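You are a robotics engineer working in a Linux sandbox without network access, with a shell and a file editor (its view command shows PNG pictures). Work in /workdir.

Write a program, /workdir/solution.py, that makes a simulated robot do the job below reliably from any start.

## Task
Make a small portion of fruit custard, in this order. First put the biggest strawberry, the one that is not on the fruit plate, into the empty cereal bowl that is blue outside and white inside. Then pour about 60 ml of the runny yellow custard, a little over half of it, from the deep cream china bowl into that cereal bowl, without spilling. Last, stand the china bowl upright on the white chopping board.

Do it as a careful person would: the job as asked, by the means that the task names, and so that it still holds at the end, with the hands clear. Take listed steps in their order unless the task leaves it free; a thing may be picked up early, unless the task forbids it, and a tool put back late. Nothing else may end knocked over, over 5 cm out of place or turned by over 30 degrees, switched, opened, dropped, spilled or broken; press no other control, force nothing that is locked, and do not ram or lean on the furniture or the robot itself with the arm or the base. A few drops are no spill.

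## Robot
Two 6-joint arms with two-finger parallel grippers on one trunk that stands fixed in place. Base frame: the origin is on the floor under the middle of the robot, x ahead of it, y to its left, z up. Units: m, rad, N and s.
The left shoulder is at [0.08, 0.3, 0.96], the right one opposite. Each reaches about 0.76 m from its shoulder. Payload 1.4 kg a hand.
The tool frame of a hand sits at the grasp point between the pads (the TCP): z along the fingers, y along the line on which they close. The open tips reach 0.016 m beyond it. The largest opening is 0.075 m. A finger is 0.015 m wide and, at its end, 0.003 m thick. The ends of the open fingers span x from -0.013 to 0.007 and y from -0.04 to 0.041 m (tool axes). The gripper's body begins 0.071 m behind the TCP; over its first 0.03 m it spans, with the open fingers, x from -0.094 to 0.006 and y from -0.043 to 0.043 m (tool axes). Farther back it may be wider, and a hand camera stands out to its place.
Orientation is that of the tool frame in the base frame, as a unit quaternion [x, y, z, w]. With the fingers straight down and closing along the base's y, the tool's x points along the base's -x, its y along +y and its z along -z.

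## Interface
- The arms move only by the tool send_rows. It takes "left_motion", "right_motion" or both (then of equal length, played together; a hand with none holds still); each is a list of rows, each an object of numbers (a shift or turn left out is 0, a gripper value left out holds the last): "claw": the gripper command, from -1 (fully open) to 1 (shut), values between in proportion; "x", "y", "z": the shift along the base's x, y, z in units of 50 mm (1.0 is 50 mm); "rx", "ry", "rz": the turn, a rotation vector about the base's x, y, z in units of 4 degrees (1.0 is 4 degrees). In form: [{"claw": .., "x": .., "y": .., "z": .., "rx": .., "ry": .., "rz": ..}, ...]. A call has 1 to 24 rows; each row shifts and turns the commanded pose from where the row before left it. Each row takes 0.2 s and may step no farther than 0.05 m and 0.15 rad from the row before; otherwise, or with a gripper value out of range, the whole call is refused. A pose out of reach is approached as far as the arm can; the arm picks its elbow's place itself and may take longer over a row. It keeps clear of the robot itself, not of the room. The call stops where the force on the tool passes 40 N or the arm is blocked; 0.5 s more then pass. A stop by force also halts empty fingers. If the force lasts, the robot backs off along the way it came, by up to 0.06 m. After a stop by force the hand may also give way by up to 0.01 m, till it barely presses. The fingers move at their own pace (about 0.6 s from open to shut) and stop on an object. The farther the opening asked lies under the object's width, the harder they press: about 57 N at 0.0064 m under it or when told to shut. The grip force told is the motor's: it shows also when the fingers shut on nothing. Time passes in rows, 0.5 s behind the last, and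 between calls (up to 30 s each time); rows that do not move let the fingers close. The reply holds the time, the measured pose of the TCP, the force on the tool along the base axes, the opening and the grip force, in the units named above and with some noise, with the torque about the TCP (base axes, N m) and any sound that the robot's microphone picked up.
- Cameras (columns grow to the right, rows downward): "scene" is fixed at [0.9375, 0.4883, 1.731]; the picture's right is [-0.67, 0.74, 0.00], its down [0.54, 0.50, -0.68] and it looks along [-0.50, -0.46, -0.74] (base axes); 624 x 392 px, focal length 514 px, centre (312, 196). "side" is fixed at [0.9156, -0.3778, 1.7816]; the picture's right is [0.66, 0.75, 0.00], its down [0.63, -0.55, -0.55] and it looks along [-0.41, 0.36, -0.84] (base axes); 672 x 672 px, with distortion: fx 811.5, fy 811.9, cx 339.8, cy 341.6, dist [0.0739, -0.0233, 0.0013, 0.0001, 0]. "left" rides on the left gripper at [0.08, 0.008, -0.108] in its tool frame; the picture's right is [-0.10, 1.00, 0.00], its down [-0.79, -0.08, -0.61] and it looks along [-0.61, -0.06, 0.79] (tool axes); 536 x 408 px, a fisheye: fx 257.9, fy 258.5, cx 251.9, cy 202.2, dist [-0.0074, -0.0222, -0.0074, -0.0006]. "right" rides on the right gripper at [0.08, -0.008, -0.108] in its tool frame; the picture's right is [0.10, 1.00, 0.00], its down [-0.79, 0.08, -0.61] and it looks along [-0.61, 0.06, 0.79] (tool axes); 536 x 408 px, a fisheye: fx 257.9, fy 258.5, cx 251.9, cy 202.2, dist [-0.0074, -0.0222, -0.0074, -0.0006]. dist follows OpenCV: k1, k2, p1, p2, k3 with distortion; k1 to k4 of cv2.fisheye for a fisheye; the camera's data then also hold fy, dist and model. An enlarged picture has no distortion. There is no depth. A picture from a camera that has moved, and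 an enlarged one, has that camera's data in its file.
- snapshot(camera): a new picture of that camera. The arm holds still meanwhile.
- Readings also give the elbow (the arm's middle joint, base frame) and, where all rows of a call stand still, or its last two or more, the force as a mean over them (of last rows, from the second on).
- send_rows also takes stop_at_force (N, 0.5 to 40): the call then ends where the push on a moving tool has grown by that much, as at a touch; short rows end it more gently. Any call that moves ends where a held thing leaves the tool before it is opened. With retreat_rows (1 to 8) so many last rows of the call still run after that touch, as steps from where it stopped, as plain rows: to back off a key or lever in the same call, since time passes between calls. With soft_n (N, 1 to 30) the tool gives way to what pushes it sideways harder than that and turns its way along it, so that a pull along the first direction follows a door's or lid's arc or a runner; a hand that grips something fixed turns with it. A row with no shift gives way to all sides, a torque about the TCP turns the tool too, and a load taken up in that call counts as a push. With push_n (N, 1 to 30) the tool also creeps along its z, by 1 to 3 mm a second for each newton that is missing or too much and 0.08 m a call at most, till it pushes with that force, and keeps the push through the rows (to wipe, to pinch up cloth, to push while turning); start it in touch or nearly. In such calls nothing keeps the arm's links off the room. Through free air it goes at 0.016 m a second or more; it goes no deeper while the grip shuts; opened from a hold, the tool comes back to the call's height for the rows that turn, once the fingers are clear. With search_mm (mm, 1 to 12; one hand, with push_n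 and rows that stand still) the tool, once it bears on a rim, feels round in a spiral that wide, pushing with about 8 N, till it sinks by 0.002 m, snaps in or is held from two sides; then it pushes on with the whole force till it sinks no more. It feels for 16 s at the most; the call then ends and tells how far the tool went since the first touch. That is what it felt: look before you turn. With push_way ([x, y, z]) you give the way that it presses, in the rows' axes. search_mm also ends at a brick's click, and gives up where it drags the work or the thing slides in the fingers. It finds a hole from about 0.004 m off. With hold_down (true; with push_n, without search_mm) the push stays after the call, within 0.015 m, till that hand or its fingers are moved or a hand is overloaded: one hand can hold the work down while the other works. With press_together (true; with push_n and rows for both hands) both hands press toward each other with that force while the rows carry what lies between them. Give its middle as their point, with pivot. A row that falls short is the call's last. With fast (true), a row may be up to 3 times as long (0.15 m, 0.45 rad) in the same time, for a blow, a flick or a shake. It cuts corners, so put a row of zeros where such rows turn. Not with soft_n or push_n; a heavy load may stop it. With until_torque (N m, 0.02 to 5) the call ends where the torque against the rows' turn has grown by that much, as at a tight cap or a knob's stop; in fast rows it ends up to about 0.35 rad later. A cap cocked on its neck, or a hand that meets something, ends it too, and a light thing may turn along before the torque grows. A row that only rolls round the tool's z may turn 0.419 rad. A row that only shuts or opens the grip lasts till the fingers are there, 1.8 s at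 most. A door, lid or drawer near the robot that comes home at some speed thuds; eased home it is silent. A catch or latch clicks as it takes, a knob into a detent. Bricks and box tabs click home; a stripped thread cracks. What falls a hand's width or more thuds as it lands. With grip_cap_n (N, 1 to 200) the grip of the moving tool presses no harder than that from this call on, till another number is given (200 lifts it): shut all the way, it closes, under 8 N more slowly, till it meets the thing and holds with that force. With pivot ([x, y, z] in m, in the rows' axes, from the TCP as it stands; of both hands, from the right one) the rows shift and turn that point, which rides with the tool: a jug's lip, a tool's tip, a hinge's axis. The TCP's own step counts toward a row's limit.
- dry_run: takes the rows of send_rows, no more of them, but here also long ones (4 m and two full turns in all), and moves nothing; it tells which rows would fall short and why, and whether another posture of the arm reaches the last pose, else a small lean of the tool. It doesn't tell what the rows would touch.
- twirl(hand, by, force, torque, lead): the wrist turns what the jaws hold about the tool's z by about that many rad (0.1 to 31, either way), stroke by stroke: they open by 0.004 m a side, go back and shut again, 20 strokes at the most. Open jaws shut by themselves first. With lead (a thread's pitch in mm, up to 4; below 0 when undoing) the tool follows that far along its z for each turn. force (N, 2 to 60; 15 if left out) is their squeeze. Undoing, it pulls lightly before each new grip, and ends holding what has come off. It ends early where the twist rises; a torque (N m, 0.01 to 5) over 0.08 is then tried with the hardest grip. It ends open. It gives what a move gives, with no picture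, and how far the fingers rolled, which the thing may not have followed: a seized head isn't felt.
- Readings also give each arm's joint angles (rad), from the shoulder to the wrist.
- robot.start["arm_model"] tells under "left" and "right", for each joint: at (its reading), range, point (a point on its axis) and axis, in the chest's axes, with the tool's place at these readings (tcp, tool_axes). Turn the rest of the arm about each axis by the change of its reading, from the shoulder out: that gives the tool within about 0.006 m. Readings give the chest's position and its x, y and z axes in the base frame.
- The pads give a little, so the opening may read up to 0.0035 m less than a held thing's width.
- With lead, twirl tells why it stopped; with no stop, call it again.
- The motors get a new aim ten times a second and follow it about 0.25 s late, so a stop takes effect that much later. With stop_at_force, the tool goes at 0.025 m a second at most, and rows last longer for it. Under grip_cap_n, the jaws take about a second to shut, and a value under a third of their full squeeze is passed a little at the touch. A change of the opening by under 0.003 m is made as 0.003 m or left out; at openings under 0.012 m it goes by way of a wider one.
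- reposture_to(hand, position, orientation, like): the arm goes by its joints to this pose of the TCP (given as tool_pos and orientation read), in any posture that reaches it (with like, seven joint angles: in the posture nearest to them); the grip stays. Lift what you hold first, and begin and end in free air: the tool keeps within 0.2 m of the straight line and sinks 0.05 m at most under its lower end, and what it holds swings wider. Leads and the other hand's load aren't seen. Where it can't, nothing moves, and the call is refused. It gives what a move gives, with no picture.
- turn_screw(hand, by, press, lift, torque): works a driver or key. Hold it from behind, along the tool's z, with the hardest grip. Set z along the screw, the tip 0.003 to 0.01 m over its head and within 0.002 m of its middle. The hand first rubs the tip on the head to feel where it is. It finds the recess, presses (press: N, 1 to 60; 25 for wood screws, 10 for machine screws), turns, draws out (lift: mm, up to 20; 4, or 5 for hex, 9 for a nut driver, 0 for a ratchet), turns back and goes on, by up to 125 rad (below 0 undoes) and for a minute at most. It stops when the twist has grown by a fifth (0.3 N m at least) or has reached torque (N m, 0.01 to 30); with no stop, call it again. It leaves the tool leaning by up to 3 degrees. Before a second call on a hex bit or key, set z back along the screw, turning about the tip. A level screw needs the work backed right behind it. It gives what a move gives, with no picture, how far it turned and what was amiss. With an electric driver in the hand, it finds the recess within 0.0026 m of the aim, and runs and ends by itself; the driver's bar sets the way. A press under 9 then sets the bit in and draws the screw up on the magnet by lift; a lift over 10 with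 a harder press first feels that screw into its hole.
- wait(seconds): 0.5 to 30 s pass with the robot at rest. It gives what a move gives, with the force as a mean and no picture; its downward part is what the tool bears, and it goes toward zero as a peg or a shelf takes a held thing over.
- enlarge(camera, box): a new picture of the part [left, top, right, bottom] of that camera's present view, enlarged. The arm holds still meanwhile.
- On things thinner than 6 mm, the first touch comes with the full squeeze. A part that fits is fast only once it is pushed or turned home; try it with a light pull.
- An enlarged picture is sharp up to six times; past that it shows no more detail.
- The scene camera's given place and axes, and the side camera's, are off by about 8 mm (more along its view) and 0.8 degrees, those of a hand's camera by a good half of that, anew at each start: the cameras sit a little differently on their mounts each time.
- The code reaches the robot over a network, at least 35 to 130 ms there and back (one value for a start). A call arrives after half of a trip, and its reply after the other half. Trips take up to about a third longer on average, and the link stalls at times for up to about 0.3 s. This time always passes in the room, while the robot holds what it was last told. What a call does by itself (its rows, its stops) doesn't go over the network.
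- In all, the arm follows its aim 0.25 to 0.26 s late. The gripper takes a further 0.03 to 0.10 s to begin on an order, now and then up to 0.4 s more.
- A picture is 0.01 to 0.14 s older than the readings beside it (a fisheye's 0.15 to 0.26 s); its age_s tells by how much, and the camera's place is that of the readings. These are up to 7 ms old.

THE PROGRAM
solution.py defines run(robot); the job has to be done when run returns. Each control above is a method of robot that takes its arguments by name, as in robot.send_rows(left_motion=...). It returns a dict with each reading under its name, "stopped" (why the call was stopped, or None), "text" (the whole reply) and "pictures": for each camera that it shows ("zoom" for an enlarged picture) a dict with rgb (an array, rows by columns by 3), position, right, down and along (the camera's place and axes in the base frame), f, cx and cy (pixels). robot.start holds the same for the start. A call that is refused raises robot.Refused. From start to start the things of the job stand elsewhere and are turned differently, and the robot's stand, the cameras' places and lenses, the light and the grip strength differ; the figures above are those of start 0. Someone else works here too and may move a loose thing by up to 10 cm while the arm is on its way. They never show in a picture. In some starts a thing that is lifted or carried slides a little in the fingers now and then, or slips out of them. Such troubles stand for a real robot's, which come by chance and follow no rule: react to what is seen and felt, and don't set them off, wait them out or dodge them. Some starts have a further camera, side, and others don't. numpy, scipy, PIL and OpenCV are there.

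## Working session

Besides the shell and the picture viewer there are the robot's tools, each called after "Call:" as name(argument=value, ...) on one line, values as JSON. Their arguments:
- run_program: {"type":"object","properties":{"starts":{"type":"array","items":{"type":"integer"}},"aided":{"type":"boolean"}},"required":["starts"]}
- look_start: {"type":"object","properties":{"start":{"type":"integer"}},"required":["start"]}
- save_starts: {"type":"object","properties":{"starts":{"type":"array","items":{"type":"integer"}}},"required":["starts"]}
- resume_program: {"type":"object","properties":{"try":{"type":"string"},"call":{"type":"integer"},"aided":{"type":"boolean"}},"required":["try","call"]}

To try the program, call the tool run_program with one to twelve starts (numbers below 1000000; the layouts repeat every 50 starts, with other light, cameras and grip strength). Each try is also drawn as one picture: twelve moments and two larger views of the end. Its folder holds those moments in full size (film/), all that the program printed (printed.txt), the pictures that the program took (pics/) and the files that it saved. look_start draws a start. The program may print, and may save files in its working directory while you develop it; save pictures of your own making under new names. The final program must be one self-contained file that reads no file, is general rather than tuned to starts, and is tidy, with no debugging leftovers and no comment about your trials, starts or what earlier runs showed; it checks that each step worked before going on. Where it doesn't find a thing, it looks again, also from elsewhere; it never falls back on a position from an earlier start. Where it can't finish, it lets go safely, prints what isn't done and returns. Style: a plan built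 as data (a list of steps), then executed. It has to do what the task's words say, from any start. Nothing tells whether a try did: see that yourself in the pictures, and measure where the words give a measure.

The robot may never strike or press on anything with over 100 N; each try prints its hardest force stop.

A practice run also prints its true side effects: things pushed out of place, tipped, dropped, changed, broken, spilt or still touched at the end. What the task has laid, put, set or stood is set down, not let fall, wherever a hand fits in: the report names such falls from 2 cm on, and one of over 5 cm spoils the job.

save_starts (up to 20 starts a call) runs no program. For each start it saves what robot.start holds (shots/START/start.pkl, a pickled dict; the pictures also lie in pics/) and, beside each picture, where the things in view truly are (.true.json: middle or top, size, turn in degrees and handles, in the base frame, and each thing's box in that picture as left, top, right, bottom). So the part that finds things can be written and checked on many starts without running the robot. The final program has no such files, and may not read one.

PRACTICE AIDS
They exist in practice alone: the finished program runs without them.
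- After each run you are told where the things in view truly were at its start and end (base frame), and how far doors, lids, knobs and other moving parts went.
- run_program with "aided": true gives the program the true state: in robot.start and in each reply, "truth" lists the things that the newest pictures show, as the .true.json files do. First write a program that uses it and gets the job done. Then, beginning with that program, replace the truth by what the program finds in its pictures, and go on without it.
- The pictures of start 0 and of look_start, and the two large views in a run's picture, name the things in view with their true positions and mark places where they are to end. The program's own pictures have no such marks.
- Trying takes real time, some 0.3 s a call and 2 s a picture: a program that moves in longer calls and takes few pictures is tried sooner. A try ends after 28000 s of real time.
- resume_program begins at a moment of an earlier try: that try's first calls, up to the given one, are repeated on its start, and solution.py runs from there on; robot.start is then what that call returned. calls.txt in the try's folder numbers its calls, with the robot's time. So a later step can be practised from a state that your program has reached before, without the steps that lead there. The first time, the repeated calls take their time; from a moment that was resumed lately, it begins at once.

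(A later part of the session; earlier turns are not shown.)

```bash
cd /workdir && ls && wc -l src/*.py && cat src/e_job.py
```

```text
dev
pics
runs
shots
solution.py
src
start0
  136 src/a_head.py
  366 src/b_vision.py
  256 src/c_arm.py
  209 src/d_poses.py
  633 src/e_job.py
  107 src/z_debug.py
 1707 total


# ---------------------------------------------------------------- the job

BERRY, CEREAL_BOWL, CHINA_BOWL, BOARD = "strawberry", "cereal bowl", "china bowl", "chopping board"
FINDERS = {BERRY: find_berry, CEREAL_BOWL: find_cereal, CHINA_BOWL: find_china, BOARD: find_board}
HEIGHTS = {BERRY: BERRY_Z, CEREAL_BOWL: CEREAL_Z, CHINA_BOWL: CHINA_Z, BOARD: BOARD_Z}
SHAPES = {BERRY: BERRY_LUMP, CEREAL_BOWL: CEREAL, CHINA_BOWL: CHINA}
GOOD_WIDTHS = {BERRY: (0.024, 0.046), CEREAL_BOWL: (0.002, 0.016), CHINA_BOWL: (0.004, 0.014)}
EMPTY_WIDTH = 0.002
RIM_GRIP_N = 60.0
MOST_REGRIPS = 3

# Where a hand looks for what the fixed cameras do not show: ahead, and to its own side.
SEARCH_PLACES = [(0.55, 0.0), (0.55, 0.27), (0.42, 0.15)]

# At TYPICAL_TILT the china bowl keeps TYPICAL_ML; more tilt lets out ML_PER_TILT.
TYPICAL_TILT, TYPICAL_ML = 36 * DEG, 60.0
ML_PER_TILT = 3.5 / DEG
MOST_TILT = 56 * DEG
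AFTERFLOW_ML = 3.0
FIRST_DOUBT_ML = 7.5
NEAR_ENOUGH_ML = 4.5


def on_level(view, place, height):
    """Where the line of sight to place is at that height."""
    return view.position + (place - view.position) * (height - view.position[2]) / (place[2] - view.position[2])


class Job:
    """What is known about the kitchen, and the actions and checks that the plan is made of."""

    def __init__(self, robot):
        self.robot = robot
        readings = dict(robot.start)
        self.left, self.right = (Hand(robot, side, readings) for side in ("left", "right"))
        self.hand = self.right
        self.camera_shifts = {name: np.zeros(3) for name in robot.start["pictures"] if name not in ("left", "right")}
        self.seen = {}
        self.watched = None
        self.taken_from = None
        self.cereal_home = None
        self.slid_to = None
        self.grip = None
        self.last_width = None
        self.loose = False
        self.regrips = 0
        self.pour = None
        self.tilt = 0.0
        self.filling = None
        self.custard = FILLING_ML

    # Looking about

    def fixed_views(self):
        views = []
        for name, shift in self.camera_shifts.items():
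            views.append(View(self.robot.snapshot(camera=name)["pictures"][name]))
            views[-1].position += shift
        return views

    def outlooks(self):
        """Ever more thorough looks: as things are, with the free hands out of the way, and through those hands."""
        yield self.fixed_views()
        free = [hand for hand in (self.left, self.right) if not hand.holds]
        self.watched = None
        for hand in free:
            hand.withdraw(aside=0.7)
        yield self.fixed_views()
        for hand in free:
            for ahead, aside in SEARCH_PLACES:
                hand.swing(viewing_posture(hand, np.array([ahead, aside * hand.outward, COUNTER_Z])))
                view = hand.look()
                hand.withdraw()
                yield [view]

    def find(self, name, view, near=None):
        return find_china(view, near, self.custard) if name == CHINA_BOWL else FINDERS[name](view, near)

    def standing(self, name, view, place):
        """Where a thing that the view shows at place is, given that it stands on the counter or on the board."""
        place = on_level(view, place, HEIGHTS[name])
        if name != BOARD and BOARD in self.seen and board_margin(self.seen[BOARD], place) > 0:
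            return on_level(view, place, HEIGHTS[name] + BOARD_Z - COUNTER_Z)
        return place

    def note(self, name, views):
        """Note where the views show a thing, if they do."""
        near = self.seen[BOARD].place if name == BOARD and BOARD in self.seen else None
        finds = [seen._replace(place=self.standing(name, view, seen.place))
                 for view in views if (seen := self.find(name, view, near))]
        if finds:
            best = max(finds, key=lambda seen: seen.support)
            agreeing = [seen.place for seen in finds if flat_distance(seen.place, best.place) < 0.05]
            self.seen[name] = best._replace(place=at_height(np.mean(agreeing, axis=0), best.place[2]))
        return bool(finds)

    def locate(self, *names):
        for views in self.outlooks():
            names = [name for name in names if not self.note(name, views)]
            if not names:
                return
        raise Trouble(f"the {names[0]} is nowhere to be seen")

    def align(self, views, name):
        """Shift the fixed cameras, and these views of theirs, so that they show a thing where a hand measured it."""
        known = self.seen[name].place
        for shift, view in zip(self.camera_shifts.values(), views):
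            seen = self.find(name, view, known)
            if seen and flat_distance(shown := on_level(view, seen.place, known[2]), known) < 0.065:
                shift += known - shown
                view.position += known - shown
                self.cereal_home = self.cereal_home + (known - shown) / len(views)

    def align_cameras(self):
        self.hand.withdraw()
        self.align(self.fixed_views(), CEREAL_BOWL)

    def obstacles(self, *names):
        return [board_obstacle(self.seen[name]) if name == BOARD else bowl_obstacle(SHAPES[name], self.seen[name].place)
                for name in names]

    def look_at(self, hand, name):
        """Measure a thing against a hand; gives how far it is, by place or tilt, from what was thought."""
        before = self.seen[name].place
        seen = self.find(name, hand.look(), before)
        if seen is None or (place := hand.level_by(seen, before[2])) is None:
            return None
        self.seen[name] = Seen(place, UP, seen.support)
        return max(flat_distance(place, before), 0.2 * angle_between(seen.axis, UP))

    def other_bowls_moved(self, name):
        """Note anew where the bowls beside this thing stand; gives whether one of them has been moved."""
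        views = self.fixed_views()
        if name == BERRY:
            self.align(views, BERRY)
        places = {bowl: self.seen[bowl].place for bowl in (CEREAL_BOWL, CHINA_BOWL) if bowl != name}
        for bowl in places:
            self.note(bowl, views)
        return any(flat_distance(self.seen[bowl].place, place) > 0.03 for bowl, place in places.items())

    def watch(self, place, distance):
        if self.watched is None or flat_distance(place, self.watched) > 0.035:
            self.left.rise()
            self.left.shut(10)
            self.left.swing(viewing_posture(self.left, place, distance))
            self.watched = place

    def watch_cereal(self):
        """A close view of the cereal bowl from the left hand, with the bowl as that view shows it."""
        for distance in (0.30, 0.32, 0.28, 0.34):
            self.watch(self.seen[CEREAL_BOWL].place, distance)
            if self.look_at(self.left, CEREAL_BOWL) is None:
                self.locate(CEREAL_BOWL)
            elif flat_distance(self.seen[CEREAL_BOWL].place, self.watched) <= 0.035:
                place = self.seen[CEREAL_BOWL].place
                view = self.left.look_closely(place + circle(16) * 0.09)
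                cereal = fit_cereal(view, Seen(place, UP, 0), (0.005, 0.003, 0.002, 0.001))
                if cereal.support > 0.55:
                    return view, cereal
            self.watched = None
        raise Trouble("the left hand gets no view of the cereal bowl")

    def survey(self):
        self.locate(BOARD, BERRY, CEREAL_BOWL, CHINA_BOWL)
        self.cereal_home = self.seen[CEREAL_BOWL].place

    def has_seen_all(self):
        return len(self.seen) == len(FINDERS)

    # Taking and letting go

    def rough_pose(self, name, plan):
        """The pose to head for while a thing's place is in doubt; what seems out of reach may well be nearer."""
        place = self.seen[name].place
        for _ in range(3):
            with suppress(OutOfReach):
                return plan(place)
            place = place - 0.015 * heading(self.hand.arm.bearing(place))
        return plan(place)

    def close_in(self, name, plan, waypoints):
        """Bring the working hand to the pose that plan gives for a thing, looking again from each waypoint."""
        hand, stage = self.hand, 0
        position, axes = self.rough_pose(name, plan)
        hand.rise()
        hand.travel(waypoints(position)[0], axes)
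        for _ in range(8):
            hand.settle(waypoints(position)[stage], axes, tolerance=0.004)
            moved = self.look_at(hand, name)
            if moved is None or moved > (0.012 if stage else 0.02) or self.other_bowls_moved(name):
                if stage:
                    hand.glide(waypoints(position)[0])
                elif moved is None:
                    hand.glide(over(hand, hand.position, 0.015, back=4))
                    if self.look_at(hand, name) is None:
                        self.locate(name)
                stage = 0
                position, axes = self.rough_pose(name, plan)
                hand.travel(waypoints(position)[0], axes)
                continue
            position, axes = plan(self.seen[name].place)
            stage += 1
            if stage == len(waypoints(position)):
                hand.settle(waypoints(position)[-1], axes, tolerance=0.003)
                hand.come_down(position, axes)
                return position, axes
        raise Trouble(f"the {name} does not stay where it is seen")

    def still_holds(self, name):
        if self.hand.holds == name and self.hand.reading("width") < EMPTY_WIDTH:
            self.hand.release()
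        return self.hand.holds == name

    def must_hold(self, name):
        if not self.still_holds(name):
            raise Trouble(f"the {name} is not in the fingers")

    def take_hold(self, name):
        self.taken_from = self.seen[name].place
        if name == BERRY:
            self.hand.shut_softly()
        else:
            self.hand.shut(RIM_GRIP_N)
        self.hand.holds = name
        low, high = GOOD_WIDTHS[name]
        if not low < self.hand.reading("width") < high:
            self.let_go()
            raise Trouble(f"the fingers get no good hold of the {name}")

    def pinch_rim(self, name, pinches, neighbours, slide=np.zeros_like):
        hand = self.hand
        hand.open(RIM_OPENING)
        self.close_in(name, lambda rim: rim_grip_pose(hand, rim, pinches, self.obstacles(*neighbours), slide(rim)),
                      lambda at: [over(hand, at, *hover) for hover in RIM_HOVERS])
        self.take_hold(name)

    def let_go(self):
        hand = self.hand
        position, axes = hand.position, hand.axes
        hand.release()
        hand.settle(over(hand, position, 0.04), axes, step=0.006, tolerance=0.008)
        hand.glide(over(hand, position, 0.085))

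    def put_back(self):
        """Put whatever is held back where it was taken from."""
        hand = self.hand
        if self.still_holds(CHINA_BOWL):
            self.put_china_back()
        elif self.still_holds(BERRY):
            position, axes = self.berry_grip(self.taken_from)
            hand.rise()
            hand.travel(position + UP * BERRY_HOVER, axes)
            hand.come_down(position, axes)
        if hand.holds:
            self.let_go()

    # The cereal bowl's place

    def slide_cereal(self, slide, neighbours):
        """Slide the cereal bowl over the counter by its rim; slide gives the shift for the place where it stands."""
        from_left, from_right = flat_distance(SHOULDERS, self.seen[CEREAL_BOWL].place)
        hand = self.left if from_right > max(from_left, PINCH_REACH) else self.right
        if hand is self.left:
            self.right.withdraw()
        self.hand, self.watched = hand, None
        self.left.withdraw()
        try:
            self.pinch_rim(CEREAL_BOWL, cereal_pinches(hand), neighbours, slide)
            shift = slide(self.taken_from)
            goal, self.slid_to = hand.position + shift, self.taken_from + shift
            self.seen[CEREAL_BOWL] = Seen(self.slid_to, UP, 1.0)
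            for _ in range(3):
                if (goal - hand.position) @ unit(shift) > 0.003:
                    hand.glide(at_height(goal, hand.position[2]), step=0.004)
        finally:
            self.put_back()
            hand.withdraw()
            self.hand = self.right
        self.align(self.fixed_views(), CEREAL_BOWL)

    def draw_cereal_nearer(self):
        """Where the cereal bowl stands at the end of the right arm's reach, draw it a little nearer."""
        def nearer(rim):
            beyond = flat_distance(rim, SHOULDERS[1]) - EASY_REACH
            return -np.clip(SMALL_DRAW, beyond - 0.02, max(beyond + 0.025, 0)) * heading(self.right.arm.bearing(rim))

        place = self.seen[CEREAL_BOWL].place
        already_drawn = self.slid_to is not None and flat_distance(place, self.slid_to) < 0.03
        if not already_drawn and flat_distance(place, SHOULDERS[1]) > EASY_REACH:
            self.put_back()
            self.slide_cereal(nearer, (BERRY, CHINA_BOWL, BOARD))

    def cereal_is_in_place(self):
        """Whether the cereal bowl, if the robot has moved it at all, stands near where it was found."""
        if self.slid_to is None:
            return True
        self.locate(CEREAL_BOWL)
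        return flat_distance(self.seen[CEREAL_BOWL].place, self.cereal_home) < MOST_ASTRAY

    def slide_cereal_back(self):
        def homeward(rim):
            return unit(self.cereal_home - rim) * max(flat_distance(rim, self.cereal_home) - 0.025, 0)

        if not self.cereal_is_in_place():
            self.slide_cereal(homeward, (CHINA_BOWL, BOARD))

    # The strawberry

    def berry_grip(self, place):
        return berry_grip_pose(self.hand, place, self.obstacles(CEREAL_BOWL, CHINA_BOWL))

    def take_berry(self):
        if self.still_holds(BERRY):
            return
        hand = self.hand
        if self.taken_from is not None:
            hand.withdraw()
            self.locate(BERRY, CEREAL_BOWL, CHINA_BOWL)
        hand.open()
        position, _ = self.close_in(BERRY, self.berry_grip, lambda at: [at + UP * BERRY_HOVER, at + UP * 0.04])
        self.take_hold(BERRY)
        hand.glide(position + UP * BERRY_HOVER, step=0.012)
        self.must_hold(BERRY)

    def lay_berry(self):
        hand = self.hand

        def plan(place):
            return berry_release_pose(hand, place, self.obstacles(CEREAL_BOWL, CHINA_BOWL))

        def waypoints(at):
            return [over(hand, at, CEREAL_Z + 0.065 - at[2])]

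        position, axes = self.close_in(CEREAL_BOWL, plan, waypoints)
        self.must_hold(BERRY)
        hand.open(min(hand.reading("width") + 0.014, BERRY_OPENING + 0.004))
        hand.glide(position + UP * 0.012)
        hand.glide(waypoints(position)[0], axes, step=0.012)

    def berry_is_in(self):
        if self.still_holds(BERRY):
            return False
        self.hand.withdraw()
        return berry_in(*self.watch_cereal())

    # Carrying the china bowl

    def held_china(self):
        return Seen(self.hand.position + self.hand.axes @ self.grip.place, self.hand.axes @ self.grip.axis, 1.0)

    def has_slid(self):
        """The fingers close a little whenever the china bowl's wall slides between them."""
        self.must_hold(CHINA_BOWL)
        return abs(self.hand.reading("width") - self.last_width) > 0.00025

    def grip_is_firm(self):
        """Whether the pads still lie well below the china bowl's rim, and about as they were set."""
        return (self.last_width > 0.0049 and self.grip.place @ self.grip.axis > 0.003
                and angle_between(self.grip.axis, china_pinch(self.hand).axis) < 14 * DEG)

    def take_china(self):
        hand = self.hand
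        if not self.still_holds(CHINA_BOWL):
            hand.withdraw()
            self.locate(CHINA_BOWL)
            self.pinch_rim(CHINA_BOWL, [china_pinch(hand)], (CEREAL_BOWL, BOARD))
            self.grip, self.tilt, self.loose = china_pinch(hand), 0.0, False
            self.last_width = hand.reading("width")
            self.lift_china()
        self.raise_china()

    def lift_china(self):
        """Lift the bowl off bit by bit, which keeps the soft joints from dragging it as they take up its weight."""
        hand = self.hand
        position, axes = hand.position, hand.axes
        for _ in range(10):
            hand.glide(at_height(position, hand.position[2] + 0.012), axes, step=0.004)
            self.must_hold(CHINA_BOWL)
            if abs(hand.reading("width") - self.last_width) > 0.0012:
                break
            if hand.position[2] > position[2] + 0.012:
                return
        hand.touch_down(position[2])
        self.let_go()
        raise Trouble("the grip on the china bowl gives way")

    def raise_china(self):
        """Bring the held bowl up to the height at which it passes over the other things."""
        hand, missing = self.hand, CARRY_Z - self.held_china().place[2]
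        if missing > 0.012:
            hand.settle(aloft(hand, hand.position, missing), hand.axes, tolerance=0.005)
        self.must_hold(CHINA_BOWL)

    def carry_china(self, rims, worth):
        """Carry the china bowl to above the best of these places; gives the pose in which it stands there."""
        hand = self.hand
        position, axes = standing_pose(hand, self.grip, rims, worth, self.obstacles(CEREAL_BOWL, BOARD))
        self.raise_china()
        hand.settle(aloft(hand, position, CARRY_Z - rims[0, 2]), axes, step=0.014, turn=0.04, tolerance=0.008)
        self.must_hold(CHINA_BOWL)
        return position, axes

    def set_china_down(self, position, axes):
        hand, rim_height = self.hand, (position + axes @ self.grip.place)[2]
        hand.glide(aloft(hand, position, 0.04), axes, step=0.008)
        hand.settle(position + UP * LANDING, axes, step=0.005, tolerance=0.004)
        hand.touch_down(position[2])
        self.seen[CHINA_BOWL] = Seen(at_height(self.held_china().place, rim_height), UP, 1.0)
        self.let_go()

    def put_china_back(self):
        self.level_china()
        self.set_china_down(*self.carry_china(self.taken_from[None], np.zeros(1)))

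    def put_loose_china_back(self):
        """A bowl that has slid far in the fingers is put down, to be taken anew."""
        if self.loose and self.still_holds(CHINA_BOWL):
            self.regrips += 1
            self.put_china_back()

    # The custard

    def watch_china(self):
        """A close view of the held china bowl from the left hand, with the bowl as that view shows it."""
        place = self.held_china().place
        view = self.left.look_closely(place + circle(16) * 0.085)
        china = self.find(CHINA_BOWL, view, place)
        if china is None:
            raise Trouble("the left hand does not see the china bowl")
        return view, china

    def aim(self):
        """Bring the upright china bowl to its pouring place, by what the left hand sees of both bowls."""
        hand = self.hand
        self.watch_cereal()
        for _ in range(6):
            cereal = self.seen[CEREAL_BOWL].place
            try:
                self.pour = pour_plan(hand, self.grip, cereal)
            except OutOfReach:
                self.loose = True
                raise
            hand.settle(*pouring(hand, self.grip, self.pour, 0.0), step=0.012, turn=0.04, tolerance=0.003)
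            self.must_hold(CHINA_BOWL)
            self.watch_cereal()
            held, china = self.held_china(), self.watch_china()[1]
            miss = china.place - held.place - (self.seen[CEREAL_BOWL].place - cereal)
            offset = at_height(held.place - china.place, 0)
            self.left.shift = self.left.shift + offset
            self.seen[CEREAL_BOWL] = Seen(self.seen[CEREAL_BOWL].place + offset, UP, 1.0)
            self.grip = hand.grip_on(china._replace(place=china.place + offset))
            self.last_width = hand.reading("width")
            self.loose = self.regrips < MOST_REGRIPS and not self.grip_is_firm()
            if self.loose or np.linalg.norm(miss) < 0.006 and angle_between(china.axis, UP) < 3 * DEG:
                return
        raise Trouble("the china bowl does not get over the cereal bowl")

    def tip(self, tilt, pace):
        """Tilt the china bowl about its lip by pace (rad) in a row, making up piece by piece for the arm's lag."""
        hand = self.hand
        for end in np.linspace(self.tilt, tilt, int(abs(tilt - self.tilt) / (5 * pace)) + 2)[1:]:
            if end > self.tilt and self.has_slid():
                return
            tilts = np.linspace(self.tilt, end, int(abs(end - self.tilt) / pace) + 2)
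            positions, axes = pouring(hand, self.grip, self.pour, tilts)
            self.tilt = end
            hand.follow(positions + np.outer(np.linspace(0, 0.7, len(tilts)), positions[0] - hand.position), axes)

    def level_china(self):
        if self.tilt:
            self.tip(0.0, 2.5 * DEG)

    def gauge(self):
        """Read how much the upright china bowl holds, once the custard lies still."""
        readings = []
        while len(readings) < 2 or abs(readings[-1] - readings[-2]) > 2:
            self.hand.wait(1.5)
            view, china = self.watch_china()
            readings.append(custard_in(view, CHINA, china, UP))
            if readings[-1] is None or len(readings) > 5:
                raise Trouble("the custard's level cannot be read")
        self.custard = np.mean(readings[-2:])
        self.filling = self.filling or self.custard

    def poured(self):
        return self.filling - self.custard if self.filling else 0.0

    def pour_once(self, tilt):
        """Tilt the china bowl that far till it stops running, and bring it upright again.

        Gives the tilt that was reached, or None where the bowl slid in the fingers.
        """
        hand = self.hand
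        self.tip(20 * DEG, 2 * DEG)
        self.tip(tilt, 0.8 * DEG)
        if not self.has_slid():
            hand.glide(*pouring(hand, self.grip, self.pour, tilt), step=0.003, turn=0.8 * DEG)
        for _ in range(3):
            if not self.has_slid():
                hand.wait(0.7)
        reached = angle_between(self.held_china().axis, UP)
        self.tip(max(self.tilt - 12 * DEG, 0), 2.5 * DEG)
        hand.wait(1.5)
        self.level_china()
        return None if self.has_slid() else reached

    def pour_portion(self):
        """Pour a little less than is missing and read the level, till it is near enough."""
        self.level_china()
        tilt = None
        for _ in range(8):
            self.aim()
            if self.loose:
                raise Trouble("the china bowl has slid too far in the fingers")
            self.gauge()
            if self.poured() > PORTION_ML - NEAR_ENOUGH_ML:
                return
            if tilt is None:
                tilt = TYPICAL_TILT + (TYPICAL_ML - self.custard - FIRST_DOUBT_ML) / ML_PER_TILT
            helping = PORTION_ML - self.poured() - AFTERFLOW_ML
            tilt = self.pour_once(min(tilt + helping / ML_PER_TILT, MOST_TILT))
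        raise Trouble("the custard does not run out")

    def portion_is_in(self):
        if self.poured() <= PORTION_ML - NEAR_ENOUGH_ML:
            return False
        view, cereal = self.watch_cereal()
        return custard_in(view, CEREAL, cereal, cereal.axis) is not None

    # The china bowl's last place

    def carry_china_to_board(self):
        """Carry the china bowl to above the board, and make sure that the board is still under it."""
        self.locate(BOARD)
        for _ in range(3):
            board = self.seen[BOARD]
            pose = self.carry_china(*places_on(board))
            self.note(BOARD, self.fixed_views())
            if flat_distance(self.seen[BOARD].place, board.place) < BOARD_DOUBT:
                self.seen[BOARD] = board
                return pose
        raise Trouble("the chopping board does not stay where it is seen")

    def stand_china(self):
        """Stand the china bowl on the board; where that is out of reach, the left hand takes over on the counter."""
        if self.hand is self.right and self.still_holds(CHINA_BOWL):
            self.level_china()
            self.left.withdraw(aside=0.5)
            try:
                return self.set_china_down(*self.carry_china_to_board())
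            except OutOfReach:
                places = places_between(self.taken_from, self.seen[BOARD], self.seen[CEREAL_BOWL].place)
                self.set_china_down(*self.carry_china(*places))
        if not self.still_holds(CHINA_BOWL):
            self.hand.withdraw(aside=0.5)
            self.locate(BOARD, CHINA_BOWL)
            self.hand = self.left if flat_distance(self.seen[CHINA_BOWL].place, SHOULDERS[0]) < 0.67 else self.right
            self.take_china()
        self.set_china_down(*self.carry_china_to_board())

    def china_is_on_board(self):
        if self.still_holds(CHINA_BOWL):
            return False
        self.hand.withdraw(aside=0.5)
        for views in self.outlooks():
            margins = [board_margin(board, on_level(view, china.place, BOARD_Z + CHINA.height)) for view in views
                       if (china := self.find(CHINA_BOWL, view, self.seen[CHINA_BOWL].place))
                       and (board := find_board(view, self.seen[BOARD].place))]
            if margins:
                return np.mean(margins) > GOOD_MARGIN - 0.01
        return False

    # Ending

    def clear_hands(self):
        self.put_back()
        for hand in (self.right, self.left):
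            hand.withdraw()

    def hands_are_clear(self):
        return all(not hand.holds and np.abs(hand.posture - hand.rest).max() < 0.25 for hand in (self.left, self.right))


# ---------------------------------------------------------------- the plan

Step = namedtuple("Step", "aim actions check tries")
PLAN = [
    Step("find the things", [Job.survey], Job.has_seen_all, tries=2),
    Step("put the strawberry into the cereal bowl",
         [Job.draw_cereal_nearer, Job.take_berry, Job.lay_berry, Job.align_cameras], Job.berry_is_in, tries=5),
    Step("pour 60 ml of custard into the cereal bowl",
         [Job.put_loose_china_back, Job.draw_cereal_nearer, Job.take_china, Job.pour_portion],
         Job.portion_is_in, tries=10),
    Step("stand the china bowl on the chopping board", [Job.stand_china], Job.china_is_on_board, tries=6),
    Step("leave the cereal bowl in its place", [Job.slide_cereal_back], Job.cereal_is_in_place, tries=3),
]
ENDING = Step("clear the hands", [Job.clear_hands], Job.hands_are_clear, tries=3)


@contextmanager
def reporting_trouble(step):
    """Whatever goes wrong in a step, the plan goes on to its next try, and in the end to letting go safely."""
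    try:
        yield
    except Exception as trouble:
        print(f"Trouble while trying to {step.aim}: {trouble}.")


def carry_out(job, step):
    """Do a step till its check holds or its tries are used up."""
    for _ in range(step.tries):
        with reporting_trouble(step):
            for action in step.actions:
                action(job)
        with reporting_trouble(step):
            if step.check(job):
                return True
    return False


def run(robot):
    job = Job(robot)
    undone = list(PLAN)
    while undone and carry_out(job, undone[0]):
        undone.pop(0)
    if not carry_out(job, ENDING):
        undone.append(ENDING)
    for step in undone:
        print(f"Not done: {step.aim}.")
    if not undone:
        print(f"Done, with about {job.poured():.0f} ml of custard poured.")
```

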